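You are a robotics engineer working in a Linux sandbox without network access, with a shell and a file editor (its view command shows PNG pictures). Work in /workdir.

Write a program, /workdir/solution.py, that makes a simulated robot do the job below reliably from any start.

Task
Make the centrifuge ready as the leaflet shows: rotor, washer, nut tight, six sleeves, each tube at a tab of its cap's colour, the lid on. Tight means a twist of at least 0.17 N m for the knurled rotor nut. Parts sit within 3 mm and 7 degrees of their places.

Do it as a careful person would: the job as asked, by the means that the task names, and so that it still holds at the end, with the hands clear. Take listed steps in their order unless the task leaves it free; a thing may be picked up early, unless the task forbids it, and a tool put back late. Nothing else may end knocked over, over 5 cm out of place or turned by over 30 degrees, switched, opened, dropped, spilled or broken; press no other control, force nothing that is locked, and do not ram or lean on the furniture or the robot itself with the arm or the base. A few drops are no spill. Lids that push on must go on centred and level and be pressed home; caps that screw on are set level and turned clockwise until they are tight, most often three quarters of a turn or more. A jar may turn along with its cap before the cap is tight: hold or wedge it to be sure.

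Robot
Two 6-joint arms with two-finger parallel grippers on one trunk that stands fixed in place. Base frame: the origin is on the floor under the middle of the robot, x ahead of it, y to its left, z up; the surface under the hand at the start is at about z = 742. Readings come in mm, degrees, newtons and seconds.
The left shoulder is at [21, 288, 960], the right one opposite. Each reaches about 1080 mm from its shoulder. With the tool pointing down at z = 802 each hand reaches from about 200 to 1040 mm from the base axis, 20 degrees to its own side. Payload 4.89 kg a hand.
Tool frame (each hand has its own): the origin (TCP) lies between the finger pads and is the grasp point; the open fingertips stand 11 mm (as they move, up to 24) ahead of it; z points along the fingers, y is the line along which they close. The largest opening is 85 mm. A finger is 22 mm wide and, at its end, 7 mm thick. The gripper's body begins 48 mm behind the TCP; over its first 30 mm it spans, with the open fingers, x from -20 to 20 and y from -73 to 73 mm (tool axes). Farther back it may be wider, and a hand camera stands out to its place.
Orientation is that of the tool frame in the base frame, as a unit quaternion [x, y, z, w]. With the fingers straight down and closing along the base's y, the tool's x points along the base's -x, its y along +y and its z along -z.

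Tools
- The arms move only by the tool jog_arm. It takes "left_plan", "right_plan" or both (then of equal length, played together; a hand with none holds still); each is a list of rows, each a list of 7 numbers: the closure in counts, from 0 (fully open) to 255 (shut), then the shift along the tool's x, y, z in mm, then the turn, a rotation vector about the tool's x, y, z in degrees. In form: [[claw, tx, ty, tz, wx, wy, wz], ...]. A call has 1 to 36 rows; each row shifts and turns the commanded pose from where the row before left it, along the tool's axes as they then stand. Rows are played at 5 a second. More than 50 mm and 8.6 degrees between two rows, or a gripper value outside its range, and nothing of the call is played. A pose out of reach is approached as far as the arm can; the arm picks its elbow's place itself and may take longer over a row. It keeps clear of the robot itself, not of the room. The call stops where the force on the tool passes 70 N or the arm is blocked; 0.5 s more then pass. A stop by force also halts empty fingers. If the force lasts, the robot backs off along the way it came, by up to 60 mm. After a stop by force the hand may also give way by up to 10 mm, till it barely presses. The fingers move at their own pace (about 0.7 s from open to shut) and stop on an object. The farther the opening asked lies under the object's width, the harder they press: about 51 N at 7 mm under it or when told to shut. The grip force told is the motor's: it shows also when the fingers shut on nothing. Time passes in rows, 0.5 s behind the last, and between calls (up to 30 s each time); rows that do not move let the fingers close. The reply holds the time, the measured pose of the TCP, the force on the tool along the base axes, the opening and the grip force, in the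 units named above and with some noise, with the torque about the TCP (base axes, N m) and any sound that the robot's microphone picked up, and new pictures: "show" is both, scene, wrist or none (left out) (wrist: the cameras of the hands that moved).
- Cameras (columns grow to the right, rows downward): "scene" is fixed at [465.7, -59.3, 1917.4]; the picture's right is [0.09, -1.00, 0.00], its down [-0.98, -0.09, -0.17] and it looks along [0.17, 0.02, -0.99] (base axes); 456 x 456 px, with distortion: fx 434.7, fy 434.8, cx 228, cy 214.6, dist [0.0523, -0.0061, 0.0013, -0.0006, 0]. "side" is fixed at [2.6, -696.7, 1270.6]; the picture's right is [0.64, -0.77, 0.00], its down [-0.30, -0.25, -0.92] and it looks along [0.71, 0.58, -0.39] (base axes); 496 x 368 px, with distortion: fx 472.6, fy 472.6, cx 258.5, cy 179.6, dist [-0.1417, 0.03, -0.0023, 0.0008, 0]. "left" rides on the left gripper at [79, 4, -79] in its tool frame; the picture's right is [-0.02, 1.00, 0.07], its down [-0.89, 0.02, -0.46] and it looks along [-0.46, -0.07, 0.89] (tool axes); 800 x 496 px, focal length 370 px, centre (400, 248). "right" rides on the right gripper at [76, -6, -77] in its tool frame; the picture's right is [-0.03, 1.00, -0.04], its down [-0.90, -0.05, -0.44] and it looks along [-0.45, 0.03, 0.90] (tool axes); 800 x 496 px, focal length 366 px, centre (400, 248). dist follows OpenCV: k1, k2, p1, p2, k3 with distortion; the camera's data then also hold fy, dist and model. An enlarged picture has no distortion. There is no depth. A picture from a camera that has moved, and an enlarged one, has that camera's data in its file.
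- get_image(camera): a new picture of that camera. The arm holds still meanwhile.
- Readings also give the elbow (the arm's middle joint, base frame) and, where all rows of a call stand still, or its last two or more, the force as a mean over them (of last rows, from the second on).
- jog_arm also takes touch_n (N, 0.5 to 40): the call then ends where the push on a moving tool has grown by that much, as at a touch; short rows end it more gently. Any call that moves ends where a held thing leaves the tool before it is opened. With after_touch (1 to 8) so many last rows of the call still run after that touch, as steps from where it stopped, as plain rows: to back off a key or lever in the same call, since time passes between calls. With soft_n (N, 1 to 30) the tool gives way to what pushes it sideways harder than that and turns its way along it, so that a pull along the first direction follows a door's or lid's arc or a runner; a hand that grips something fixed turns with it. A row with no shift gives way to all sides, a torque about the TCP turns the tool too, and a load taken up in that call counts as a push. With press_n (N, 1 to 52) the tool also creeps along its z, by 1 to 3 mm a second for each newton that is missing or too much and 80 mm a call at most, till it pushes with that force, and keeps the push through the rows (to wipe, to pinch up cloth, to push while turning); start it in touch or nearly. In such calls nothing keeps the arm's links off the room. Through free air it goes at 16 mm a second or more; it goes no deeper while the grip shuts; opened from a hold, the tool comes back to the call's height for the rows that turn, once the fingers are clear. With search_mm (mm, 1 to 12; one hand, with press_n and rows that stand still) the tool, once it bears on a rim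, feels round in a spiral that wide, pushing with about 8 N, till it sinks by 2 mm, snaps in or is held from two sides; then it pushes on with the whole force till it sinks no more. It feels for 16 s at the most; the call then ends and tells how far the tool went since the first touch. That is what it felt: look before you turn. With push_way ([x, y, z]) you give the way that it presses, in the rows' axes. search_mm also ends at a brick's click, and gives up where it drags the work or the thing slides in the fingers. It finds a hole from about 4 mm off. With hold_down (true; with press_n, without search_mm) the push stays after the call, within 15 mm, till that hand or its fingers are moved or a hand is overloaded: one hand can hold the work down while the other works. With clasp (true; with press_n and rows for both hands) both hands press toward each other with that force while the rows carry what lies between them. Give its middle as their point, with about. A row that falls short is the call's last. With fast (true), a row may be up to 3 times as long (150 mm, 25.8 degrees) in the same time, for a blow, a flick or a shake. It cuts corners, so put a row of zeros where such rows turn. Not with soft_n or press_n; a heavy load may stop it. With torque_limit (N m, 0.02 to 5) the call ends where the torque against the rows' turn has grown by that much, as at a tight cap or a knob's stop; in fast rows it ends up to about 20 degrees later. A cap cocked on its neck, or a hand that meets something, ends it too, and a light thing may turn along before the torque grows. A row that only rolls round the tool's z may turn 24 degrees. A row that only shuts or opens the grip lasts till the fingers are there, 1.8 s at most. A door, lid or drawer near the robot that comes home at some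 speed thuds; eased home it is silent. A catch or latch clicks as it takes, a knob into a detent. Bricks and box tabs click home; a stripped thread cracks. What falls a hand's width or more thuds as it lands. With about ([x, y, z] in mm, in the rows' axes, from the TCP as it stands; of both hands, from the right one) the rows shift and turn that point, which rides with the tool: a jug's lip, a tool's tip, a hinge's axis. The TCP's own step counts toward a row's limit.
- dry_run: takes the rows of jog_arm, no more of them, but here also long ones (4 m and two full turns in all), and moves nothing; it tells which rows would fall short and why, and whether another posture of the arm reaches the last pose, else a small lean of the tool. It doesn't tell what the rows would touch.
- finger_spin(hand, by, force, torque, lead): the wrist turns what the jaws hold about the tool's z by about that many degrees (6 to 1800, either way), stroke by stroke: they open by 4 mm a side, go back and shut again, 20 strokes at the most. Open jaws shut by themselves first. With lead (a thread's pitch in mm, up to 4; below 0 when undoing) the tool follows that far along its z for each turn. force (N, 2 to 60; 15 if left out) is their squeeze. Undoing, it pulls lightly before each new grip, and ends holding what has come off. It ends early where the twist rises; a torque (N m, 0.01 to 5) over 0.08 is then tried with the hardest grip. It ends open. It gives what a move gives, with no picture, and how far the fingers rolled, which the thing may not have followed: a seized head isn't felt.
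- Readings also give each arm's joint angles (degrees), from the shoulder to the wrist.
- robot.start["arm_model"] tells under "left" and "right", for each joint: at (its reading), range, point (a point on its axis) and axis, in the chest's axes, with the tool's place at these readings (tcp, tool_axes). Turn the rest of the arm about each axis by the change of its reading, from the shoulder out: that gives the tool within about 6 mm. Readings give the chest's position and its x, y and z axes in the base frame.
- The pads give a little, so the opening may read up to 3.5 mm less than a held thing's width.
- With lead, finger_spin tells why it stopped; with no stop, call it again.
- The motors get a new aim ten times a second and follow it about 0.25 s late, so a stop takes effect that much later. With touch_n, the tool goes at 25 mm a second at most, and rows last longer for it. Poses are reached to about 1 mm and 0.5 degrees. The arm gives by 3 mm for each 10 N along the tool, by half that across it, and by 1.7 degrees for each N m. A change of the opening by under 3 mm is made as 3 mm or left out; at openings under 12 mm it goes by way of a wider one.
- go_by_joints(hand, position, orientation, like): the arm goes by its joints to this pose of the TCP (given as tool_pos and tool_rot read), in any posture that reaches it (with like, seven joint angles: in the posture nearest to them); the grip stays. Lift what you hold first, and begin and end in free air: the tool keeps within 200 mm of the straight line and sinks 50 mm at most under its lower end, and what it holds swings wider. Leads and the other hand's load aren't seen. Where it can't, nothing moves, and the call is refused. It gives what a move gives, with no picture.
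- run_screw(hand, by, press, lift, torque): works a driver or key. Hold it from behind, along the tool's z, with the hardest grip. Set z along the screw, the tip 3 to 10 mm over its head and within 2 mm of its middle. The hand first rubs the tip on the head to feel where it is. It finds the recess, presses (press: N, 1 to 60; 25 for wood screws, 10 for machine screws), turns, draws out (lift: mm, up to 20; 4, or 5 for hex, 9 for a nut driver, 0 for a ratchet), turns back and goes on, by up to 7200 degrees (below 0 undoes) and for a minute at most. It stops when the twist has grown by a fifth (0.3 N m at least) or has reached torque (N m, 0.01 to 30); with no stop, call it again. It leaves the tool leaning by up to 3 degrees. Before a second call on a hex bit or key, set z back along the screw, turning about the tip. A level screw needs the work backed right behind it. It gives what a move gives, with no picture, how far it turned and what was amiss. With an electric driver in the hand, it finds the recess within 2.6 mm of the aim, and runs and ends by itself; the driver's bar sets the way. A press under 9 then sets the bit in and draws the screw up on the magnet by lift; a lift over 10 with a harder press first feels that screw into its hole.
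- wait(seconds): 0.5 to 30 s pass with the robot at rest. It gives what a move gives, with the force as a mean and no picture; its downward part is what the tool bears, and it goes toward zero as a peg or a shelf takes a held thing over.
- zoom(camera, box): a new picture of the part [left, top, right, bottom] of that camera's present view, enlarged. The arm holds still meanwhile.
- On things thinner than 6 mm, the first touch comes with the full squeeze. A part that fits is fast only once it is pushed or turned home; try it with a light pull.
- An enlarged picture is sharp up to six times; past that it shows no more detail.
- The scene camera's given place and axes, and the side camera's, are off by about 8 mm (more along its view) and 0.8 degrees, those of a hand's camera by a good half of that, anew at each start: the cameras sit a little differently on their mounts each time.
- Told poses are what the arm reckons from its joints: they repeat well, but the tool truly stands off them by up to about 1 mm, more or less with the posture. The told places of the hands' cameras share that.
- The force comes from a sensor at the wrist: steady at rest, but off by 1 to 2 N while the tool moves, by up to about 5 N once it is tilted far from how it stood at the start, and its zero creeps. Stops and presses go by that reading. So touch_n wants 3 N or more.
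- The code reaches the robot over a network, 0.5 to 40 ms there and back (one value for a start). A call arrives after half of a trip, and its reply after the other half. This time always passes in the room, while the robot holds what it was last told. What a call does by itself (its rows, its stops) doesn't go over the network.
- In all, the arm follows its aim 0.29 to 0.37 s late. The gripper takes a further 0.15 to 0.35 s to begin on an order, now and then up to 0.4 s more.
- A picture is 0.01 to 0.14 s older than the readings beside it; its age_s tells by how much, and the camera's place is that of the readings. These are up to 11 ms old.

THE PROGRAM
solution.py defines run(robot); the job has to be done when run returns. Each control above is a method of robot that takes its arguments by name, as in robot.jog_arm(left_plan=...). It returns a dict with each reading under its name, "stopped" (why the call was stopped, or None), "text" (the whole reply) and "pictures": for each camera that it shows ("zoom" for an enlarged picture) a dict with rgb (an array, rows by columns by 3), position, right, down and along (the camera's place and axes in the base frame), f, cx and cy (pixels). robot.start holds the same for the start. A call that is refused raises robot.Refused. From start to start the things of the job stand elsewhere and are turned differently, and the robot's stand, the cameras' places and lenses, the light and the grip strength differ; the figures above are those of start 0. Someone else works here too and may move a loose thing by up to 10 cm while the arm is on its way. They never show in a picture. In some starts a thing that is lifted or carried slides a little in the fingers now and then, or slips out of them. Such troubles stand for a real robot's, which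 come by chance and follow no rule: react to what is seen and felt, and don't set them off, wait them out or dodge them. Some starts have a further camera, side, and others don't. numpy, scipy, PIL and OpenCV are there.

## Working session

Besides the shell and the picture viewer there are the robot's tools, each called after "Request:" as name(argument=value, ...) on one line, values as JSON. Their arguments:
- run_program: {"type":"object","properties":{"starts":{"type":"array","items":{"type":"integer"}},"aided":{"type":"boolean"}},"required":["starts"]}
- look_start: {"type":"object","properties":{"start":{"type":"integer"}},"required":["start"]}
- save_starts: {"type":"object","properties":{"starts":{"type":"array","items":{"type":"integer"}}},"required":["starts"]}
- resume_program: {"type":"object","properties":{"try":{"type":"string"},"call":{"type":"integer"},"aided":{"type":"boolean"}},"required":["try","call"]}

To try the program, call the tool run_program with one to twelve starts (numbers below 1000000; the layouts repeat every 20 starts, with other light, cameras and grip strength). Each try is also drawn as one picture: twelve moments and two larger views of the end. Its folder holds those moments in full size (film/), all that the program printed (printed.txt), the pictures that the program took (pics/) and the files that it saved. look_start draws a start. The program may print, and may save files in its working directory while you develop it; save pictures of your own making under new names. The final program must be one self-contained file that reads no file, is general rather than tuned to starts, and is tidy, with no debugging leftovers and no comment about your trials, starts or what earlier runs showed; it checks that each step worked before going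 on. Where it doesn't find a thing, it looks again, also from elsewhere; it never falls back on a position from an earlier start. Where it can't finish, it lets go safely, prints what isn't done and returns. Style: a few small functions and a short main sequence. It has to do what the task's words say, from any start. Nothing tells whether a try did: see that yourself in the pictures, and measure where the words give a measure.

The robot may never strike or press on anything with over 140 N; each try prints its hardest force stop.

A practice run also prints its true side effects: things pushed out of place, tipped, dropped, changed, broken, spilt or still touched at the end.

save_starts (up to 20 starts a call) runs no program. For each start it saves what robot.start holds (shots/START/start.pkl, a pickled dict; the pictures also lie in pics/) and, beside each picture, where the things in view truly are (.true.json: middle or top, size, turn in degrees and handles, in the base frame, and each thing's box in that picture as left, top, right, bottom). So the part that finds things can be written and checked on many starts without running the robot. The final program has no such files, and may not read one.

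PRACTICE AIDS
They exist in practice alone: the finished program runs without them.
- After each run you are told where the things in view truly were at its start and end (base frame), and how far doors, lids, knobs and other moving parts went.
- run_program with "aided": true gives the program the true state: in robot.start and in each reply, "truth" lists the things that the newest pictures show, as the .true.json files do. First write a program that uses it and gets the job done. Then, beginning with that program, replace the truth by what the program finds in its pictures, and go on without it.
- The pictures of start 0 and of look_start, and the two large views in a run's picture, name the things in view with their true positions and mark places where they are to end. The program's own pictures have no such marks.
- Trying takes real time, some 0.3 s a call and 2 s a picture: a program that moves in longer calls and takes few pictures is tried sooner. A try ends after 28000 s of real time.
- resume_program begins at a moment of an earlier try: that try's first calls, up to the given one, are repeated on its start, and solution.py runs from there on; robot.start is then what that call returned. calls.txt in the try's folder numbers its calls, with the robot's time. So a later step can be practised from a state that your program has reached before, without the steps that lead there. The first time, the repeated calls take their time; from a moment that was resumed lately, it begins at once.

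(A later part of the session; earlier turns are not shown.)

```bash
cd /workdir && cat src/3_vision.py src/4_hand.py
```

```text
# ------------------------------------------------------------------ vision

def sample(image, pixels, method=cv2.INTER_LINEAR):
    """The image's values at a 2-D array of pixel positions."""
    return cv2.remap(image, pixels.astype(np.float32), None, method,
                     borderMode=cv2.BORDER_REPLICATE)


def edge_field(image):
    """Per pixel, cos and sin of twice the edge's angle, faded out in mere grain."""
    dx, dy = (cv2.Sobel(image, cv2.CV_32F, *order, scale=.125) for order in ((1, 0), (0, 1)))
    power = (dx * dx + dy * dy).sum(2)
    field = np.dstack([(dx * dx - dy * dy).sum(2), (2 * dx * dy).sum(2)])
    return field / (power + 4 * np.median(power) + .02)[..., None]


class View:
    """One picture of a hand's camera."""

    def __init__(self, picture, hand):
        self.rgb, self.f = picture['rgb'], picture['f']
        self.centre = np.array([picture['cx'], picture['cy']]) - .5
        self.told = np.eye(4)
        self.told[:3] = np.transpose([picture[k] for k in ('right', 'down', 'along', 'position')])
        self.hand, self.tool, self.gap = hand, hand.pose, hand.gap

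    @property
    def camera(self):
        return self.told @ self.hand.mount

    @cached_property
    def smooth(self):
        return cv2.GaussianBlur(np.sqrt(self.rgb.astype(np.float32) + 4), (0, 0), .8)

    @cached_property
    def field(self):
        return edge_field(self.smooth)

    @cached_property
    def hsv(self):
        """Hue, saturation and value, with the colour cast taken out."""
        rgb = cv2.GaussianBlur(self.rgb.astype(np.float32) + 1, (0, 0), 1)
        grey = (rgb.min(2) > .65 * rgb.max(2)) & (rgb.max(2) < 240)
        cast = rgb[grey].sum(0) + 1
        return cv2.cvtColor(rgb * (cast.mean() / cast), cv2.COLOR_RGB2HSV)

    def likeness(self, colour):
        """Per pixel, from 0 to 1, how well it has that colour."""
        hue, saturation, value = cv2.split(self.hsv)
        off = abs((hue - HUES[colour] + 180) % 360 - 180)
        return (np.clip((24 - off) / 10, 0, 1) * np.clip((saturation - .15) / .2, 0, 1)
                * np.clip(value * saturation / 25, 0, 1))

    def project(self, points, camera=None):
        local = apply(inv(self.camera if camera is None else camera), points)
        return self.centre + self.f * local[..., :2] / np.maximum(local[..., 2:], 1)

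    @cached_property
    def free(self):
        """1 where neither the fingers nor the picture's border are in the way."""
        mask = np.zeros(self.rgb.shape[:2], np.uint8)
        mask[3:-3, 3:-3] = 1
        inner = self.gap / 2 + .5
        for side in -1, 1:
            for half, spans in ((12.5, ((FINGERTIP + 1, 0, 10), (-20, 0, 14))),
                                (16, ((-16, 2, 26), (-45, -12, 73 - inner), (-70, -inner, 70)))):
                corners = [(x, side * (inner + y), z) for x in (-half, half)
                           for z, *across in spans for y in across]
                pixels = self.project(apply(self.tool, corners))
                cv2.fillConvexPoly(mask, cv2.convexHull(pixels.astype(np.int32)), 0)
        return mask

    def shows(self, point):
        return sample(self.free, self.project([[point]]), cv2.INTER_NEAREST).all()

    def cover(self, shape, frame):
        """Leaves a known thing's part of the picture out of further searches."""
        angles = np.arange(0, 360, 15)
        rim = np.stack([*polar(shape.span, angles), 0 * angles + shape.mark_z], 1)
        cv2.fillConvexPoly(self.free, self.project(apply(frame, rim)).astype(np.int32), 0)

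    def outline(self, shape, frame):
        """The shape's edge points that show here, their pixels and their normals."""
        points, ways = shape.outline(apply(inv(frame), self.camera[:3, 3]))
        pixels = self.project(apply(frame, points))
        along = self.project(apply(frame, points + .01 * ways)) - pixels
        normals = along[:, ::-1] * (1, -1) / (norm(along, axis=1, keepdims=True) + 1e-12)
        shown = sample(self.free, pixels[None], cv2.INTER_NEAREST)[0] > 0
        return points[shown], pixels[shown], normals[shown]

    def snap(self, pixels, normals, reach):
        """The likeliest edge along each normal, and how far it can be trusted."""
        steps = np.linspace(-reach, reach, 41)
        line = pixels[:, None] + steps[:, None] * normals[:, None]
        ahead, behind = (sample(self.smooth, line + half * normals[:, None], cv2.INTER_CUBIC)
                         for half in (.6, -.6))
        slope = norm(ahead - behind, axis=2)
        trust = agreement(sample(self.field, line), normals[:, None]).clip(0)
        peak = (slope >= np.roll(slope, 1, 1)) & (slope > np.roll(slope, -1, 1))
        peak[:, [0, -1]] = False
        best = (peak * trust * slope ** .5 * np.exp(-(steps / reach) ** 2)).argmax(1).clip(1)
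        rows = np.arange(len(best))
        a, b, c = (slope[rows, best + k] for k in (-1, 0, 1))
        between = np.clip((a - c) / np.minimum(a - 2 * b + c, -1e-6) / 2, -1, 1)
        offset = steps[best] + between * (steps[1] - steps[0])
        return pixels + offset[:, None] * normals, (peak * trust)[rows, best]


def agreement(field, normals):
    """From -1 to 1, how well the edges in an edge field have these normals."""
    x, y = normals[..., 0], normals[..., 1]
    return field[..., 0] * (x * x - y * y) + field[..., 1] * 2 * x * y


def support(shape, frame, views):
    """From 0 to 1, how well the pictures show the shape in that pose."""
    scores = [np.zeros(4)]
    for view in views:
        _, pixels, normals = view.outline(shape, frame)
        if len(pixels):
            scores.append(agreement(sample(view.field, pixels[None])[0], normals))
    return np.concatenate(scores).mean()


def misses(frame, matches):
    """How many pixels the edge points of a posed shape lie off their matches."""
    return np.concatenate([((view.project(apply(frame, points)) - pixels) * normals).sum(1)
                           for view, points, pixels, normals in matches])


def fit(shape, guess, views, doubt, reach=2.5):
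    """The pose near guess in which the shape's edges match those in the pictures.

    doubt tells how far the guess may be off along and about its own three axes.
    """
    def posed(state):
        return changed(guess, state * doubt)

    state = np.zeros(6)
    for narrowing in 1, 1, .7, .5, .35, .25, .2:
        matches, trusts, widths = [], [], []
        for view in views:
            points, pixels, normals = view.outline(shape, posed(state))
            if len(points):
                scale = view.f / norm(view.camera[:3, 3] - guess[:3, 3])
                width = max(2, narrowing * reach * scale)
                pixels, trust = view.snap(pixels, normals, width)
                matches.append((view, points, pixels, normals))
                trusts += list(trust / (.7 + .1 * scale) ** 2)
                widths += [width] * len(points)
        if not matches:
            break
        miss = misses(posed(state), matches)
        slopes = np.array([misses(posed(state + .01 * e), matches) - miss for e in np.eye(6)]) / .01
        for share in 1, .5, .3:
            weighted = slopes * trusts / (1 + (miss / widths / share) ** 2) ** 2
            step = -np.linalg.solve(weighted @ slopes.T + np.eye(6), weighted @ miss + state)
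            state, miss = state + step, miss + step @ slopes
    return posed(state)


def best_fit(shape, guesses, views, doubt, reach=2.5):
    """The best of the fits that begin at these guesses, and its support."""
    frames = [fit(shape, guess, views, doubt, reach) for guess in guesses]
    return max(((frame, support(shape, frame, views)) for frame in frames),
               key=lambda result: result[1], default=(None, 0))


def correct_mount(hand, shape, sightings):
    """Corrects the camera's seat on the hand so that all sightings of one thing agree.

    Returns the thing's pose and the pixels by which they still differ.
    """
    matches = [(view, *view.outline(shape, frame)) for view, frame in sightings]

    def errors(x):
        hand.mount = pose(x[:3], x[3:6])
        frame = changed(sightings[0][1], x[6:])
        return np.r_[misses(frame, matches) / 10, x / (4, 4, 5, .5, .5, .5, 20, 20, 20, 1, 1, 5)]

    result = least_squares(errors, np.zeros(12), loss='soft_l1', f_scale=.1)
    left = 10 * np.std(errors(result.x)[:-12])
    return changed(sightings[0][1], result.x[6:]), left


def key_twist(frame, views):
    """The angle by which the level edges of the spindle's key are turned against the frame."""
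    angles = []
    for view, side, z in product(views, range(4), KEY[2:]):
        face = frame @ spin(90 * side)
        depth, half = KEY[side % 2], KEY[1 - side % 2] - 1
        if apply(inv(face), view.camera[:3, 3])[0] > 20:
            x, y = np.meshgrid(depth + np.arange(-.8, .8, .1), np.arange(-half, half, .1))
            patch = sample(view.smooth, view.project(apply(face, np.dstack([x, y, 0 * x + z]))))
            angles.append(heading(edge_field(patch)[1:-1, 1:-1].sum((0, 1))) / 2)
    return np.median(angles)


def mark_map(view, mark, pixels, field, pixel):
    """For each point of a plan view, how well a mark (a colour or a circle) lies there."""
    if isinstance(mark, str):
        return cv2.GaussianBlur(sample(view.likeness(mark), pixels), (0, 0), 2.5 / pixel)
    size = int(mark / pixel) + 3
    y, x = np.mgrid[-size:size + 1, -size:size + 1]
    ring = np.exp(-(np.hypot(x, y) - mark / pixel) ** 2)
    kernel = ring / ring.sum() * np.exp(2j * np.arctan2(y, x))
    return (cv2.filter2D(field[..., 0], -1, kernel.real)
            + cv2.filter2D(field[..., 1], -1, kernel.imag))


def candidates(shape, view, centre, half, count):
    """Poses within half of centre where the shape may stand upright, likeliest first."""
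    steps = np.arange(-half, half + 1e-6, shape.pixel)
    pad = int(shape.span / shape.pixel) + 3
    across = np.arange(-pad, len(steps) + pad) * shape.pixel - half
    x, y = np.meshgrid(across, across)
    pixels = view.project(np.dstack([x, y, 0 * x + shape.mark_z]) + centre)
    free = sample(view.free, pixels, cv2.INTER_NEAREST)
    field = edge_field(sample(view.smooth, pixels)) * free[..., None]
    maps = {m: mark_map(view, m, pixels, field, shape.pixel) for m in {m for *_, m in shape.marks}}
    scores = []
    for yaw in shape.yaws:
        kinds = {}
        for x, y, mark in shape.marks:
            left, top = pad + np.rint(apply(spin(yaw), (x, y, 0))[:2] / shape.pixel).astype(int)
            part = maps[mark][top:top + len(steps), left:left + len(steps)]
            kinds.setdefault(isinstance(mark, str), []).append(part)
        scores.append(np.prod([sum(parts) / len(parts) for parts in kinds.values()], 0))
    score, turn = np.max(scores, 0), np.argmax(scores, 0)
    found = []
    while len(found) < count and score.max() > .15:
        row, column = np.unravel_index(score.argmax(), score.shape)
        found.append(pose(np.add(centre, (steps[column], steps[row], 0)),
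                          (0, 0, shape.yaws[turn[row, column]])))
        cv2.circle(score, (int(column), int(row)), 12, 0, -1)
    return found


# ------------------------------------------------------------------- hands

FINGERTIP = 23.5             # how far the nearly shut fingers stand ahead of the TCP
WIDEST = 85.3


class Hand:
    """One arm with its gripper and its camera."""

    def __init__(self, robot, side):
        self.robot, self.side = robot, side
        self.sign = 1 if side == 'left' else -1
        self.shoulder = np.add(robot.start['chest position'],
                               robot.start['arm_model'][side]['point'][0])
        self.claw, self.mount, self.calibrated = 0, np.eye(4), False
        self.note(robot.start)
        self.aim = self.pose             # the commanded pose
        self.first_view = View(robot.start['pictures'][side], self)

    def note(self, reply):
        """Takes in a reply's readings; returns why the call stopped, if it did."""
        turn = Rotation.from_quat(reply[self.side + '_tool_rot']).as_rotvec(degrees=True)
        self.pose = pose(reply[self.side + '_tool_pos'], turn)
        self.gap = reply[self.side + '_finger_gap']
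        self.force = np.array(reply[self.side + '_wrist_force'])
        self.torque = np.array(reply[self.side + '_wrist_torque'])
        return reply['stopped']

    @property
    def lens(self):
        """The camera's pose in the tool frame."""
        return inv(self.first_view.tool) @ self.first_view.camera

    def bearing(self, point):
        """The direction in which the arm stretches when its wrist is over that point."""
        way = (point - self.shoulder)[:2]
        return heading(way) + self.sign * np.degrees(np.arcsin(134 / max(norm(way), 134)))

    def posture(self, tool):
        """From shoulder to wrist: the arm's stretch, and the last joint's angle."""
        wrist = apply(tool, (0, 0, -242))
        sideways = np.array([*polar(1, self.bearing(wrist) + 90), 0])
        link = np.cross(tool[:3, 2], sideways)
        link /= norm(link)
        arm = wrist - 100 * link - self.shoulder
        return norm(np.cross(arm, sideways)), -heading(-link @ tool[:3, :3])

    def reaches(self, tool):
        stretch, roll = self.posture(tool)
        return 200 < stretch < 803 and abs(roll) < 168

    def play(self, frames, **options):
        """Goes through these poses, one to a row; returns why it stopped, if it did."""
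        for first in range(0, len(frames), 36):
            plan = []
            for frame in frames[first:first + 36]:
                row = change(self.aim, frame).round(1)
                self.aim = changed(self.aim, row)
                plan.append([self.claw, *row.tolist()])
            stopped = self.note(self.robot.jog_arm(**{self.side + '_plan': plan}, **options))
            off = change(self.aim, self.pose)
            self.aim = changed(self.aim, off * (1 if stopped or norm(off) > 1.5 else .25))
            if stopped:
                return stopped
        return None

    def move(self, *goals, step=45, **options):
        """Goes through these poses in straight lines and comes to rest."""
        frames = [self.aim]
        for goal in goals:
            start = frames[-1]
            roll = self.posture(goal)[1] - self.posture(start)[1]
            swing = change(start, goal @ spin(-roll))[3:]
            shift = (goal - start)[:3, 3]
            count = np.ceil(max(norm(shift) / step, norm(swing + (0, 0, roll)) / 8) - 1e-6)
            frames += [pose(t * shift) @ start @ pose(rotation=t * swing) @ spin(t * roll)
                       for t in np.arange(1, count + 1) / count]
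        return self.play(frames[1:] + frames[-1:], **options)

    def go(self, *goals, step=45):
        """A move through free air."""
        stopped = self.move(*goals, step=step)
        if stopped:
            raise Trouble(stopped)

    def set_opening(self, opening):
        """The fingers go to this opening with the next rows."""
        self.claw = int(np.clip(round(255 * (1 - opening / WIDEST)), 0, 255))

    def grip(self, opening):
        self.set_opening(opening)
        self.play([self.aim])

    def look(self, points=None, margin=0):
        """A new picture, enlarged to these points and a margin round them if that helps."""
        size = np.array(self.first_view.rgb.shape[1::-1])
        if points is not None:
            around = margin * np.r_[np.eye(3), -np.eye(3)]
            cloud = (np.reshape(points, (-1, 1, 3)) + around).reshape(-1, 3)
            pixels = self.first_view.project(cloud, self.pose @ self.lens)
            half = size / 2 * max(*np.ptp(pixels, axis=0) / size, .25)
            if half[0] < .4 * size[0]:
                middle = np.clip((pixels.min(0) + pixels.max(0)) / 2, half, size - half)
                box = [int(edge) for edge in (*(middle - half), *(middle + half))]
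                return View(self.robot.zoom(camera=self.side, box=box)['pictures']['zoom'], self)
        return View(self.robot.get_image(camera=self.side)['pictures'][self.side], self)

    def viewpoint(self, point, distance, roll=0, tilt=0):
        """A tool pose from which the point shows at that distance, clear of the fingers."""
        sight = self.lens[:3, 3] + distance * np.array([-.33, 0, .944])
        for extra in range(0, 60, 4):
            tool = pointing(point, self.bearing(point), tilt + extra) @ spin(roll) @ pose(-sight)
            if self.reaches(tool):
                return tool
        raise Trouble('the place cannot be seen from within reach')

    def hull(self, opening):
        """Points on the outside of the fingers, the gripper and the camera (tool frame)."""
        inner = opening / 2
        corners = [(11, inner, FINGERTIP), (11, inner + 8, FINGERTIP), (11, inner + 11, 5),
                   (11, inner + 14, -15), (18, min(inner + 38, 73), -38), (20, 73, -55),
                   (32, 32, -80), (42, 42, -150)]
        body = [(x * i, y * j, z) for x, y, z in corners for i in (-1, 0, 1) for j in (-1, 1)]
        camera = [(x, y, z) for x in (-22, 0, 22) for y in (-22, 0, 22) for z in (2, -28)]
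        return np.r_[body, apply(self.lens, camera)]
```

```bash
cd /workdir && cat src/5_bench.py src/6_handling.py src/7_job.py; cat dev/build.sh; cat dev/tail.py
```

```text
# --------------------------------------------------------------- the bench

BENCH_HEIGHT = 742           # roughly; the cameras tell it exactly
SPOTS = [(x, y) for x in (740, 560, 400, 880) for y in (-300, -100, -500, 100, 330, 520)]
STANDING = (2, 2, 2, .5, .5, 3)          # how far an upright part may be off a sighting
ROTOR_SEAT = pose((0, 0, -18))


class Bench:
    """What is known about the work place, and the ways to learn more."""

    def __init__(self, robot):
        self.left, self.right = Hand(robot, 'left'), Hand(robot, 'right')
        self.hand = None                 # the hand at work
        self.height = BENCH_HEIGHT
        self.machine = None              # the centrifuge's pose
        self.fitted = []                 # (part, seat) of what has been put in
        self.loose = []                  # (part, pose) of what was seen waiting
        self.last_find = pose((*SPOTS[0], 0))

    @property
    def assembly(self):
        """The centrifuge's shape with the parts put in so far."""
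        circles, drums = list(BOWL.circles), []
        for part, seat in self.fitted:
            x, y, z = seat[:3, 3]
            drums += [(x, y, r, z + top, z + bottom) for _, _, r, top, bottom in part.drums]
            circles += [(a, b, r, z + c) for a, b, r, c in part.circles if part is ROTOR]
        return Shape(BOWL.name, circles, drums)

    def lifted(self, tool, load=0):
        """The tool pose, raised till it and a load of that length clear everything."""
        return raised(tool, max(0, self.height + BOWL.stands + 38 + load - tool[2, 3]))

    def travel(self, goal, load=0):
        """Takes the working hand up, across and down to the goal."""
        self.hand.go(self.lifted(self.hand.pose, load), self.lifted(goal, load), goal)

    def park(self, hand):
        hand.go(self.lifted(hand.pose), pointing((430, 520 * hand.sign, self.height + 330)))

    def work_with(self, hand):
        self.park(self.left if hand is self.right else self.right)
        self.hand = hand

    def look_from(self, point, distance, roll=0, tilt=0, margin=None):
        self.travel(self.hand.viewpoint(np.asarray(point, float), distance, roll, tilt))
        return self.hand.look(point, margin) if margin else self.hand.look()

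    def sightings(self, part, view, spot, half, count=1):
        """Poses within half of the spot in which the picture shows the part upright."""
        found = []
        for guess in candidates(part, view, (*spot[:2], self.height + part.stands), half, count):
            frame = fit(part, guess, [view], np.multiply(STANDING, part.pixel), 2.5 * part.pixel)
            score = support(part, frame, [view])
            inside = part is not BOWL and self.machine is not None and apart(frame, self.machine) < 150
            if score > (.5 if part is LID else .35) and not inside:
                found.append((score, frame))
        best = max((score for score, _ in found), default=0)
        return [frame for score, frame in sorted(found, key=lambda f: -f[0]) if score > .7 * best]

    def overview(self, spot):
        """Notes every loose part that stands round a spot of the bench."""
        view = self.look_from((*spot, self.height + 40), 380)
        self.loose = [(part, frame) for part, frame in self.loose if not view.shows(frame[:3, 3])]
        for part in LOOSE:
            for frame in self.sightings(part, view, spot, 300, 9 if part is SLEEVE else 3):
                self.forget(frame)
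                self.loose.append((part, frame))
                view.cover(part, frame)

    def forget(self, place):
        self.loose = [(part, frame) for part, frame in self.loose if apart(frame, place) > 15]

    def spots(self):
        """The spots that the working hand can look over, nearest to the last find first."""
        mine = [spot for spot in SPOTS if norm(spot - self.hand.shoulder[:2]) < 920]
        return sorted(mine, key=lambda spot: norm(spot - self.last_find[:2, 3]))

    def lead(self, part):
        """Where one such part was last seen; looks over the bench if there is none."""
        for spot in [None] + self.spots():
            if spot:
                self.hand.set_opening(WIDEST)
                self.overview(spot)
            for other, frame in self.loose:
                if other is part:
                    self.last_find = frame
                    self.forget(frame)
                    return frame
        raise Trouble(f'no {part.name} is to be seen')

    def search(self, shape):
        """Looks over the bench for one large thing."""
        self.hand.set_opening(WIDEST)
        for spot in self.spots():
            view = self.look_from((*spot, self.height + shape.stands), 380)
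            for frame in self.sightings(shape, view, spot, 300, 3):
                self.last_find = frame
                return frame
        raise Trouble(f'no {shape.name} is to be seen')

    def calibrate(self, rotor):
        """Finds how the working hand's camera sits by seeing the rotor from all sides."""
        self.hand.set_opening(WIDEST)
        seen = []
        for distance, roll, tilt in ((330, 0, 22), (250, 110, 0), (250, 0, -22),
                                     (250, -110, 0), (250, 0, 0)):
            view = self.look_from(rotor[:3, 3], distance, roll, tilt, 90)
            guesses = candidates(ROTOR, view, rotor[:3, 3], 30, 1)
            sighting, score = best_fit(ROTOR, guesses, [view], (6, 6, 10, 2, 2, 3), 4)
            if score > .5:
                seen.append((view, sighting))
        if len(seen) >= 4:
            rotor, error = correct_mount(self.hand, ROTOR, seen)
            if error < 1:
                self.hand.calibrated = True
                return rotor
        self.hand.mount = np.eye(4)
        raise Trouble('the camera could not be calibrated')

    def locate_machine(self):
        """Finds the centrifuge and how it is turned: by the rotor, else by the spindle's key."""
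        rough = self.search(BOWL)
        if self.fitted:
            view = self.look_from(rough[:3, 3], 220)
            guesses = [guess @ inv(ROTOR_SEAT) @ spin(turn) for turn in ROTOR.turns
                       for guess in candidates(ROTOR, view, (rough @ ROTOR_SEAT)[:3, 3], 20, 1)]
            guesses = [guess for guess in guesses if guess[:, 0] @ self.machine[:, 0] > 0]
            frame, score = best_fit(self.assembly, guesses, [view], (2, 2, 2, 0, 0, 3))
        else:
            wide, close = [], []
            for roll in -60, 0, 60:
                wide.append(self.look_from(apply(rough, (0, 0, -25)), 220, roll, 5))
                close.append(self.hand.look(apply(rough, (0, 0, -25)), 30))
            bowl = fit(BOWL, rough, wide, (3, 3, 3, .3, .3, 0), 4)
            turns = [pose(bowl[:3, 3], (0, 0, yaw)) for yaw in range(0, 180, 12)]
            key, score = best_fit(SPINDLE, turns, close, (.4, .4, .4, 0, 0, 8), 1.2)
            frame = key @ spin(key_twist(key, close))
            score = min(score, *(support(BOWL, bowl, [view]) for view in wide))
        if score < .4:
            raise Trouble('the centrifuge cannot be made out')
        self.machine, self.height = frame, frame[2, 3] - BOWL.stands

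    def check_machine(self, view):
        """Brings the centrifuge's pose up to date; tells whether the picture shows it there."""
        frame, score = best_fit(self.assembly, [self.machine], [view], (1, 1, .5, 0, 0, 1.5))
        if score > .33:
            self.machine = frame
        return score > .33

    def clearance(self, points):
        """The least distance from these points to anything known on the bench."""
        x, y, z = points.T
        solids = [(frame, 0, 15) for part, frame in self.loose if part is not LID]
        solids.append((raised(self.machine, -15), 120, 143))
        solids.append((raised(self.machine, -50), 120, 158))
        solids += [(self.machine @ pose((cx, cy, top)), 0, radius)
                   for cx, cy, radius, top, _ in self.assembly.drums if top > -20]
        gaps = [z - self.height]
        for frame, inner, outer in solids:
            level = np.hypot(x - frame[0, 3], y - frame[1, 3])
            gaps.append(np.max([inner - level, level - outer, z - frame[2, 3]], 0))
        return np.min(gaps)

    def awkwardness(self, tool, part):
        """What speaks against having the tool there round a part; inf if it can't be."""
        if not (self.hand.reaches(tool) and self.hand.reaches(self.lifted(tool, part.length))):
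            return np.inf
        room = self.clearance(apply(tool, self.hand.hull(part.width + 10)))
        return abs(self.hand.posture(tool)[1]) / 10 + 10 * max(0, 5 - room)


# ---------------------------------------------------------------- handling

NUDGES = [pose(), pose()] + [pose((*polar(.8, 144 * k), 0), (0, 0, 1.5 * (-1) ** k))
                             for k in range(5)]


def grips(part, tilt):
    """Tool poses round a part, in the part's frame."""
    cosine, sine = polar(1, tilt)
    pivot = (0, 0, 13 * cosine + 11 * abs(sine) - part.bite)
    yaws = (0, 180) if part is WASHER else range(0, 360, 15)
    return [pointing(pivot, yaw, tilt) @ pose((0, 0, 13 - FINGERTIP)) for yaw in yaws]


def easiest_turn(bench, part, seat, grip):
    """The awkwardness of seating a part in this grip, and the seat as best turned for it."""
    seats = [seat @ spin(turn) for turn in part.turns]
    return min(((bench.awkwardness(bench.machine @ turned @ grip, part), turned) for turned in seats),
               key=lambda choice: choice[0])


def choose_grip(bench, part, frame, seat):
    """The grip that serves best both where the part waits and where it is to go."""
    least, chosen = np.inf, None
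    for tilt in range(0, 33, 4):
        for grip in grips(part, tilt):
            cost = tilt + bench.awkwardness(frame @ grip, part)
            if cost < least:
                cost += easiest_turn(bench, part, seat, grip)[0]
            if cost < least:
                least, chosen = cost, grip
    if chosen is None:
        raise Trouble(f'the {part.name} is out of reach')
    return chosen


def close_up(hand, part, frame):
    return hand.look(apply(frame, [(0, 0, 0), (0, 0, -part.length)]), part.span + 18)


def approach(bench, part, seat):
    """Brings the open hand over one such part and returns its pose, seen from two heights."""
    hand, frame = bench.hand, bench.lead(part)
    hand.set_opening(part.width + 10)
    for _ in range(5):
        tool = frame @ choose_grip(bench, part, frame, seat)
        bench.travel(bench.lifted(tool))
        views = [close_up(hand, part, frame)]
        found = (bench.sightings(part, views[0], frame[:3, 3], 10)
                 or bench.sightings(part, hand.look(), frame[:3, 3], 110, 3))
        if not found:
            break
        moved, frame = apart(frame, found[0]) > 8, found[0]
        bench.forget(frame)
        if not moved:
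            hand.go(raised(tool, 45))
            views.append(close_up(hand, part, frame))
            frame, _ = best_fit(part, [frame], views, (2, 2, 4, 1, 1, 3), 2)
            if support(part, frame, views[1:]) > .35:
                if part is WASHER:
                    return max((frame @ spin(yaw) for yaw in range(0, 180, 3)),
                               key=lambda turned: support(RAILS, turned, views))
                return frame
    raise Trouble(f'the {part.name} is not where it was seen')


def holds(hand, part):
    return -4.5 < hand.gap - part.width < 2


def pick(bench, part, frame, seat):
    """Takes the part and draws it up gently; returns its pose in the tool frame."""
    hand, tool = bench.hand, frame @ choose_grip(bench, part, frame, seat)
    hand.go(raised(tool, 45), raised(tool, part.bite + 3))
    if hand.move(tool, step=5, touch_n=10):
        raise Trouble(f'the fingers do not get round the {part.name}')
    hand.grip(0)
    if not holds(hand, part):
        raise Trouble(f'the fingers missed the {part.name}')
    held = inv(hand.pose) @ frame
    hand.go(raised(hand.pose, part.length / 2 + 15), step=10)
    return held


def in_hand(hand, part, held, views):
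    """The part's pose in the tool frame, where it may have slid or swung since."""
    doubt = .7, .7, 1, 1, 1, 2
    frame, score = best_fit(part, [hand.pose @ held], views, doubt, 1.5)
    slides = [hand.pose @ pose((x, 0, z + 18), (0, swing, 0)) @ pose((0, 0, -18)) @ held
              for x, z, swing in product((-3, 0, 3), (-3, 0, 3, 6, 9), (-8, -4, 0, 4, 8))]
    slid, slid_score = best_fit(part, slides, views[-1:], np.multiply(doubt, 2), 2)
    if slid_score > support(part, frame, views[-1:]) + .1:
        frame, score = best_fit(part, [slid], views, doubt, 1.5)
    if score < .3:
        raise Trouble(f'the {part.name} cannot be made out in the fingers')
    return inv(hand.pose) @ frame


def line_up(bench, part, seat, held):
    """Carries the part over its seat; returns how it sits in the tool by then."""
    hand = bench.hand
    bench.travel(bench.lifted(bench.machine @ seat @ inv(held), part.length), part.length)
    views = [hand.look()]
    if not bench.check_machine(views[0]):
        raise Trouble('the centrifuge is not where it was')
    if part not in (ROTOR, LID):
        views.append(close_up(hand, part, hand.pose @ held))
    return in_hand(hand, part, held, views)


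def lower(bench, part, seat, held):
    """Lowers the lined-up part till it bears; tells whether that is in its seat."""
    hand, goal = bench.hand, bench.machine @ seat @ inv(held)
    hand.go(bench.lifted(goal, part.length), raised(goal, part.enters + 4))
    hand.move(raised(goal, -2), step=4, touch_n=12 if part in (ROTOR, LID) else 5)
    if not holds(hand, part):
        raise Trouble(f'the {part.name} has slipped out')
    return hand.pose[2, 3] - goal[2, 3] < part.slack


def insert(bench, part, seat, held):
    """Seats the held part, trying a little aside where it catches."""
    seat = easiest_turn(bench, part, seat, inv(held))[1]
    for nudge in NUDGES:
        held = line_up(bench, part, seat, held)
        if lower(bench, part, seat @ nudge, held):
            return
    raise Trouble(f'the {part.name} does not go in')


def put_back(bench, part, tool):
    bench.travel(raised(tool, part.length), part.length)
    bench.hand.move(tool, step=5, touch_n=8)


def let_go(bench, part):
    bench.hand.grip(part.width + 9)
    bench.hand.go(bench.lifted(bench.hand.pose, 130 if part is LID else 20))


def seated(bench, part, seat):
    """Whether the part shows in its seat, from where the hand is or from other sides."""
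    goal = bench.machine @ seat
    for roll in None, -60, 60:
        if roll:
            bench.travel(bench.hand.viewpoint(goal[:3, 3], 210, roll))
        view = bench.hand.look(goal[:3, 3], part.span + 25)
        frame, score = best_fit(part, [goal], [view], (1, 1, 2, 1, 1, 3), 1.5)
        if score > .35 and norm((frame - goal)[:3, 3]) < 2.8:
            return True
    return False


def put_in(bench, part, seat):
    """Fetches one such part and seats it in the centrifuge."""
    frame, held = approach(bench, part, seat), None
    try:
        held = pick(bench, part, frame, seat)
        insert(bench, part, seat, held)
    except Trouble:
        if held is not None and holds(bench.hand, part):
            put_back(bench, part, frame @ inv(held))
        if apart(bench.hand.pose, bench.machine) > 120:
            let_go(bench, part)
            bench.hand.set_opening(WIDEST)
            for roll in -110, 110, 0:
                bench.look_from((*bench.last_find[:2, 3], bench.height + 20), 270, roll)
            bench.overview(frame[:2, 3])
            raise
    let_go(bench, part)
    if not seated(bench, part, seat):
        raise Trouble(f'the {part.name} is not in its seat')
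    bench.fitted.append((part, seat))


# ----------------------------------------------------------------- the job

NUT_LOOSE, NUT_TIGHT, PITCH = 14.5, 7.1, 1.25        # the nut's top over the spindle's tip
TIGHT_TWIST = .4                                     # N m, well over what is asked
QUICK_STROKE = np.cumsum([3, 8, 14] + [20] * 12 + [14, 8, 3])
SLOW_STROKE = np.arange(4, 145, 4)


def persist(bench, step, *arguments):
    """Does a step; after trouble, makes sure of the centrifuge's place and tries again."""
    for tries_left in range(7, -1, -1):
        try:
            return step(bench, *arguments)
        except Trouble:
            if not tries_left:
                raise
            if bench.machine is not None:
                find_machine_again(bench)


def find_machine_again(bench):
    if not bench.check_machine(bench.look_from(bench.machine[:3, 3], 220)):
        bench.last_find = bench.machine
        bench.locate_machine()


def take_over(bench, hand):
    """Lets this hand go on, with the centrifuge's place as that hand sees it."""
    if hand is not bench.hand or not hand.calibrated:
        bench.work_with(hand)
        if not hand.calibrated:
            bench.calibrate(bench.machine @ ROTOR_SEAT)
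        find_machine_again(bench)


def get_bearings(bench):
    bench.work_with(bench.right)
    rotor = bench.calibrate(bench.search(ROTOR))
    bench.height = rotor[2, 3] - ROTOR.stands
    bench.last_find = pose((-60, 280, 0)) @ rotor
    bench.locate_machine()
    for shift in -170, 0:
        bench.overview(rotor[:2, 3] + (shift, -50))


def stroke(hand, start, angles):
    """Turns the nut clockwise and lets go; tells whether it has come tight."""
    hand.grip(0)
    if not holds(hand, NUT):
        raise Trouble('the nut is not on the spindle')
    twist = 0
    if hand.play([start @ pose((0, 0, PITCH * a / 360), (0, 0, a)) for a in angles],
                 torque_limit=.12) or hand.torque[2] > .12:
        snug = hand.aim
        for angle in np.arange(0, min(40, 170 - hand.posture(snug)[1]), 2):
            hand.play([snug @ spin(angle)])
            twist = hand.torque[2]
            if twist > TIGHT_TWIST or (angle > 3 and twist < .07):
                break
    hand.grip(NUT.width + 11)
    return twist > TIGHT_TWIST


def tighten(bench):
    """Runs the nut down the thread, stroke by stroke, till the wrist feels it tight."""
    def grip_of(hand, top):
        point = apply(bench.machine, (0, 0, top + FINGERTIP - 14))
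        return pointing(point, hand.bearing(point)) @ spin(-150)

    take_over(bench, bench.left)
    if bench.right.reaches(grip_of(bench.right, 70)):
        take_over(bench, bench.right)
    hand, top = bench.hand, NUT_LOOSE
    hand.set_opening(NUT.width + 11)
    bench.travel(grip_of(hand, top + 20), 20)
    hand.move(grip_of(hand, top), step=5, touch_n=8)
    for _ in range(25):
        start = grip_of(hand, top)
        if stroke(hand, start, QUICK_STROKE if top - NUT_TIGHT > 1.2 else SLOW_STROKE):
            break
        turned = hand.posture(hand.aim)[1] - hand.posture(start)[1]
        top = max(NUT_TIGHT, top - PITCH * turned / 360)
        back = np.linspace(turned, 0, int(abs(turned) / 22) + 2)
        hand.play([grip_of(hand, top) @ spin(angle) for angle in back])
    else:
        raise Trouble('the nut does not come tight')
    let_go(bench, NUT)
    bench.fitted[-1] = NUT, pose((0, 0, NUT_TIGHT))
    if not seated(bench, *bench.fitted[-1]):
        raise Trouble('the nut has not come down on the washer')


def put_in_sleeve(bench, arm):
    take_over(bench, bench.right)
    put_in(bench, SLEEVE, pose((*RINGS[arm], -22)))


def tab_colour(bench, arm):
    """The colour of the tab on that arm of the rotor."""
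    tab = apply(bench.machine @ ROTOR_SEAT, (*polar(69.7, 60 * arm), ROTOR.mark_z))
    for roll in None, 0, 90, -90:
        view = bench.hand.look() if roll is None else bench.look_from(tab, 240, roll)
        for colour in TUBES:
            if view.shows(tab) and sample(view.likeness(colour), view.project([[tab]])) > .5:
                return colour
    raise Trouble("a tab's colour cannot be made out")


def put_in_tube(bench, arm):
    put_in(bench, TUBES[tab_colour(bench, arm)], pose((*RINGS[arm], 8)))


def put_on_lid(bench):
    take_over(bench, bench.left)
    bench.last_find = pose((-60, 330, 0)) @ bench.machine
    put_in(bench, LID, pose((0, 0, 59)))


def run(robot):
    bench = Bench(robot)
    steps = [('finding the things', get_bearings),
             ('rotor', put_in, ROTOR, ROTOR_SEAT),
             ('washer', put_in, WASHER, pose((0, 0, -13))),
             ('nut', put_in, NUT, pose((0, 0, NUT_LOOSE))),
             ('tightening the nut', tighten),
             *[(f'sleeve {arm + 1}', put_in_sleeve, arm) for arm in range(6)],
             *[(f'tube {arm + 1}', put_in_tube, arm) for arm in range(6)],
             ('lid', put_on_lid)]
    for done, (_, *step) in enumerate(steps):
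        try:
            persist(bench, *step)
        except (Trouble, robot.Refused) as reason:
            print(f'Stopped: {reason}. Not done:', ', '.join(name for name, *_ in steps[done:]))
            break
    bench.park(bench.hand)
#!/bin/bash
cd /workdir; cat src/*.py > solution.py; [ "$1" = final ] || cat dev/tail.py >> solution.py; python -m pyflakes solution.py 2>/dev/null; python -c "import solution" && wc -l solution.py; rm -rf __pycache__


# ===== development logging =====
import pickle as _pk, time as _tm, traceback as _tb
np.set_printoptions(precision=2, suppress=True, linewidth=200)
_S = {'n': 0, 't': 0, 'views': []}
def _sh(T):
    if T is None: return 'None'
    return '%s l%s y%.1f' % (T[:3, 3].round(1), np.degrees(T[:2, 2]).round(1), heading(T[:, 0]))
def _fmt(a):
    if isinstance(a, np.ndarray) and a.shape == (4, 4): return _sh(a)
    if isinstance(a, Shape): return a.name
    if isinstance(a, View): return 'v%d' % a.n
    if isinstance(a, (Bench, Hand)): return ''
    if isinstance(a, (list, tuple)): return '(' + ', '.join(_fmt(x) for x in a[:7]) + ')'
    if isinstance(a, float): return '%.2f' % a
    return str(a)
class _R:
    def __init__(s, r): s.r = r; s.start = r.start; s.Refused = r.Refused
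    def __getattr__(s, name):
        def call(**kw):
            rep = getattr(s.r, name)(**kw); _S['n'] += 1; _S['t'] = rep.get('time_s', _S['t'])
            h = kw.get('hand') or ('left' if 'left_plan' in kw else 'right' if 'right_plan' in kw else None)
            if h:
                T = pose(rep[h + '_tool_pos'], Rotation.from_quat(rep[h + '_tool_rot']).as_rotvec(degrees=True)) @ pose(rotation=(0, 180, 0))
                extra = [l for l in rep['text'].split('\n') if l and not l.startswith(('left_', 'right_', 'chest', 'time', 'truth')) and 'joints allow' not in l]
                print('    #%d %.0fs %s %d %s %s F%s T%s gap %s j7 %s %s' % (_S['n'], _S['t'], h[0], len(kw.get(h + '_plan', [])), {k: v for k, v in kw.items() if 'plan' not in k} or '', _sh(T), rep[h + '_wrist_force'], rep[h + '_wrist_torque'], rep[h + '_finger_gap'], rep[h + '_joint angles'][-1], extra or ''))
                _S['tool'] = T @ pose(rotation=(0, 180, 0))
            _truth(rep)
            return rep
        return call
def _truth(rep, quiet=False):
    known = _S.setdefault('known', [])
    if rep.get('truth'): _S.setdefault('truths', {})[_S['n']] = rep['truth']
    for t in rep.get('truth') or []:
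        c = np.array(t['centre'])
        if not any(n == t['name'] and norm(c - k) < 1.8 for n, k in known):
            known.append((t['name'], c))
            if not quiet:
                local = apply(inv(_S['tool']), c) if 'tool' in _S else c
                print('      TRUTH #%d %s %s tilt %s yaw %s%s' % (_S['n'], t['name'], c, t.get('tilt'), t.get('yaw'), ' inhand %s' % local if norm(local) < 62 else ''))
_vi = View.__init__
def _vinit(s, picture, hand):
    _vi(s, picture, hand); s.n = _S['n']
    _S['views'].append(dict(n=s.n, side=hand.side, tool=s.tool, gap=s.gap, mount=hand.mount, pic={k: v for k, v in picture.items() if k != 'rgb'}))
View.__init__ = _vinit
def _log(owner, name, args=(0, 9), before=False, indent='  '):
    f = getattr(owner, name) if owner else globals()[name]
    def g(*a, **k):
        head = '%s%s(%s)' % (indent, name, ', '.join(x for x in map(_fmt, [a[i] for i in args if i < len(a)]) if x))
        if before: print('%s ... #%d %.0fs' % (head, _S['n'], _S['t']))
        r = f(*a, **k)
        if not before and not (name == 'sightings' and not r and a[4] > 200): print(head, '->', _fmt(r))
        if name == 'correct_mount': print('  mount', a[0].mount[:3, 3], change(np.eye(4), a[0].mount)[3:])
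        return r
    setattr(owner, name, g) if owner else globals().__setitem__(name, g)
for _n, _a in [('best_fit', (0, 2)), ('correct_mount', (1,)), ('choose_grip', (1, 2)), ('pick', (1,)), ('approach', (1,)), ('tab_colour', (1,)), ('line_up', (1,)), ('lower', (1,)), ('seated', (1,))]: _log(None, _n, _a)
for _n in 'put_in', 'tighten', 'take_over': _log(None, _n, (1, 2), True, '')
_log(Bench, 'sightings', (1, 2))
def _tinit(s, *a): Exception.__init__(s, *a); print('TROUBLE', *a)
Trouble.__init__ = _tinit
_run = run
def run(robot):
    t0, c0 = _tm.time(), _tm.process_time()
    _truth(robot.start, True)
    try: _run(_R(robot))
    except Exception: print(_tb.format_exc())
    _pk.dump(_S['views'], open('views.pkl', 'wb'))
    _pk.dump(_S.get('truths'), open('truths.pkl', 'wb'))
    print('.' * 2500)
    print('END calls %d sim %.0f real %.0f cpu %.0f' % (_S['n'], _S['t'], _tm.time() - t0, _tm.process_time() - c0))
```

```bash
cd /workdir && dev/build.sh && cat dev/ev.py && cat dev/off.py
```

```text
1122 solution.py
import sys, re, glob
for d in sorted(sum([glob.glob('/workdir/runs/%s*' % a) for a in sys.argv[1:]], [])):
    print('==', d.split('/')[-1]); step = ''; n = 0; hand = None
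    for l in open(d + '/printed.txt'):
        l = l.rstrip()
        if l.startswith(('put_in', 'tighten')): n += 1; step = '%d:%s' % (n, re.split('[(,]', l)[1] if l[0] == 'p' else 'tighten'); hand = None
        out = None
        if 'left the tool' in l or 'heard' in l or 'sound' in l or 'blocked' in l or 'passed' in l: out = re.sub(r'F\[.*?T\[.*?\]', '', l)
        elif l.startswith(('Stopped', 'Traceback', 'TROUBLE')) or re.search(r'^  (pick|lower|seated)\(.*(None|False)', l): out = l
        elif 'out of reach' in l and 'lid' not in step: out = l[:60] + l[l.index('out of reach') + 50:]
        m = re.search(r'TRUTH #(\d+) (.*?) \[(.*?)\] tilt (\S+) yaw (\S+)( inhand \[(.*)\])?', l)
        if m:
            if m[7]:
                v = [float(x) for x in m[7].split()]
                if hand and hand[0] == m[2] and max(abs(a - b) for a, b in zip(v, hand[1])) > 2 and gap < 36 and abs(v[1]) < 5: out = 'SLIDE %s -> %s' % (hand[1], l.strip())
                if abs(v[1]) < 5: hand = (m[2], v)
            elif not (float(m[4]) < 2 and ('tube' in m[2]) and float(m[3].split()[2]) > 828): out = l
        g = re.search(r' gap (\S+)', l)
        if g: gap = float(g[1])
        if out: print(' ', step, out.strip()[:230])
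import sys, glob, json, pickle, time, os
import numpy as np, cv2
np.set_printoptions(precision=2, suppress=True, linewidth=200)
exec(''.join(open(f).read() for f in sorted(glob.glob('/workdir/src/*.py'))))
class H:
    def __init__(s): s.mount = np.eye(4)
def quatpose(p, q):
    T = np.eye(4); T[:3, :3] = Rotation.from_quat(q).as_matrix(); T[:3, 3] = p; return T
def mk(pic, read, side, h):
    h.pose = quatpose(read[side + '_tool_pos'], read[side + '_tool_rot']); h.gap = read[side + '_finger_gap']
    return View(pic, h)
def old(name, h, side='right'):
    d = pickle.load(open('/workdir/runs/' + name + '.pkl', 'rb')); d['rgb'] = cv2.imread('/workdir/runs/' + name + '.png')[..., ::-1].copy()
    return mk(d, d['read'], side, h)
def shot(s):
    d = pickle.load(open(f'/workdir/shots/{s}/start.pkl', 'rb')); T = {}
    for f in glob.glob(f'/workdir/shots/{s}/pics/*.true.json'):
        for t in json.load(open(f))['things']: T[(t['name'], tuple(t['centre']))] = t
    return {k: mk(d['pictures'][k], d, k, H()) for k in ('left', 'right')}, list(T.values())
def show(T): return '%s lean %s yaw %.1f' % (T[:3, 3], np.degrees(T[:2, 2]).round(1), heading(T[:, 0]))
def overlay(view, items, crop=40, size=None, mask=True, rot=True):
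    im = view.rgb[..., ::-1].copy()
    if mask: im[view.free == 0] = (im[view.free == 0] * .7 + (60, 0, 60)).clip(0, 255)
    px = [view.outline(s, T)[1] for s, T in items]
    lo, hi = np.zeros(2, int), np.array(im.shape[1::-1])
    if crop and len(px) and len(np.concatenate(px)):
        a = np.concatenate(px); lo = np.maximum(a.min(0) - crop, 0).astype(int); hi = np.minimum(a.max(0) + crop, hi).astype(int)
    im = im[lo[1]:hi[1], lo[0]:hi[0]]
    k = 1 if size is None else min(size[0] / im.shape[1], size[1] / im.shape[0])
    im = cv2.resize(im, None, fx=k, fy=k, interpolation=cv2.INTER_CUBIC if k > 1 else cv2.INTER_AREA)
    for p in px:
        for u, v in (p - lo + .5) * k - .5: cv2.circle(im, (int(round(u * 16)), int(round(v * 16))), 16, (0, 255, 0), -1, cv2.LINE_AA, 4)
    return im[::-1, ::-1].copy() if rot else im
def sheet(name, ims, cols, labels=None):
    h, w = max(i.shape[0] for i in ims), max(i.shape[1] for i in ims)
    W = np.zeros((h * ((len(ims) + cols - 1) // cols), w * cols, 3), np.uint8)
    for k, i in enumerate(ims):
        y, x = k // cols * h, k % cols * w
        W[y:y + i.shape[0], x:x + i.shape[1]] = i
        if labels: cv2.putText(W, str(labels[k]), (x + 3, y + 14), 0, .45, (0, 255, 255), 1, cv2.LINE_AA)
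    cv2.imwrite('/workdir/pics/%s.png' % name, W)
def tune(make, p0, groups, doubt, reach=1., sig=.5, it=6):
    """groups: list of (guess pose, views). Fits shape parameters together with the poses."""
    p0 = np.array(p0, float) + .013; p = p0.copy(); X = np.zeros((len(groups), 6)); doubt = np.array(doubt, float)
    def raw(sh, eye):
        keep = Shape.hides; Shape.hides = lambda s, P, e: np.zeros(len(P), bool)
        P = sh.outline(eye)[0]; Shape.hides = keep; return P
    for k in range(it):
        A, b, w = [], [], []
        sh = make(*p)
        for gi, (G, views) in enumerate(groups):
            T = lambda x: G @ pose(*np.split(x * doubt, 2)); F = T(X[gi])
            for v in views:
                P, px, n = v.outline(sh, F)
                if not len(P): continue
                eye = apply(inv(F), v.camera[:3, 3]); R0 = raw(sh, eye)
                idx = np.argmin(norm(P[:, None] - R0[None], axis=2), 1)
                sc = v.f / norm(eye); width = max(2, reach * sc * (1 if k < 2 else .5))
                q, tr = v.snap(px, n, width)
                m = lambda F_, P_: ((v.project(apply(F_, P_)) - q) * n).sum(1)
                m0 = m(F, P); J = np.zeros((len(P), len(p) + X.size))
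                for j in range(len(p)): J[:, j] = (m(F, raw(make(*(p + 1e-5 * np.eye(len(p))[j])), eye)[idx]) - m0) / 1e-5
                for j in range(6): J[:, len(p) + 6 * gi + j] = (m(T(X[gi] + .01 * np.eye(6)[j]), P) - m0) / .01
                A.append(J); b.append(m0); w.append(tr / (.7 + .1 * sc) ** 2 / (1 + (m0 / width / .6) ** 2) ** 2)
        A, b, w = np.concatenate(A), np.concatenate(b), np.concatenate(w)
        pr = np.r_[np.full(len(p), .1), np.ones(X.size)]; x0 = np.r_[p - p0, X.ravel()]
        Hs = A.T * w @ A + np.diag(pr); d = -np.linalg.solve(Hs, A.T * w @ b + pr * x0)
        p += d[:len(p)]; X += d[len(p):].reshape(X.shape)
    print('params', p, '+-', np.sqrt(np.diag(inv(Hs)))[:len(p)])
    return p, [G @ pose(*np.split(x * doubt, 2)) for (G, _), x in zip(groups, X)]
def held(v, d): return v.tool @ pose((0, 0, d), (0, 180, 0))
class Run:
    def __init__(s, name):
        s.dir = glob.glob('/workdir/runs/%s*' % name)[0]; s.meta = {m['n']: m for m in pickle.load(open(s.dir + '/views.pkl', 'rb')) if m['n']}
        s.h = {}
        for m in s.meta.values(): s.h.setdefault(m['side'], H()).mount = m['mount']
        files = sorted([f for f in glob.glob(s.dir + '/pics/*.png') if 'scene' not in f and 'side' not in f], key=lambda f: int(os.path.basename(f).split('_')[0]))
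        s.files = dict(zip(sorted(s.meta), files[-len(s.meta):]))
    def __call__(s, n):
        m = s.meta[n]; h = s.h[m['side']]; h.pose, h.gap = m['tool'], m['gap']
        return View(dict(m['pic'], rgb=cv2.imread(s.files[n])[..., ::-1].copy()), h)
import re
def inhand(run, name):
    """(guess from the upright pick, views) for each first in-hand look at that part"""
    R = Run(run); out = []; last = None; fresh = False
    for l in open(R.dir + '/printed.txt'):
        m = re.match(r'  pick\((.*)\) -> \[(.*?)\] l\[(.*?)\]', l)
        if m: fresh = name in m[1]; p = np.array(m[2].split(), float); ln = np.radians(np.array(m[3].split(), float))
        m = re.match(r'  best_fit\((.*?), \(v(\d+)(, v(\d+))?\)\)', l)
        if m and fresh and name in m[1]:
            vs = [R(int(n)) for n in (m[2], m[4]) if n]; fresh = False
            z = np.r_[ln, -np.sqrt(1 - ln @ ln)]; x = np.cross((0, 1, 0), z); x /= norm(x); T = np.eye(4); T[:3] = np.c_[x, np.cross(z, x), z, p]
            out.append((vs[0].tool @ T, vs))
    return out
```

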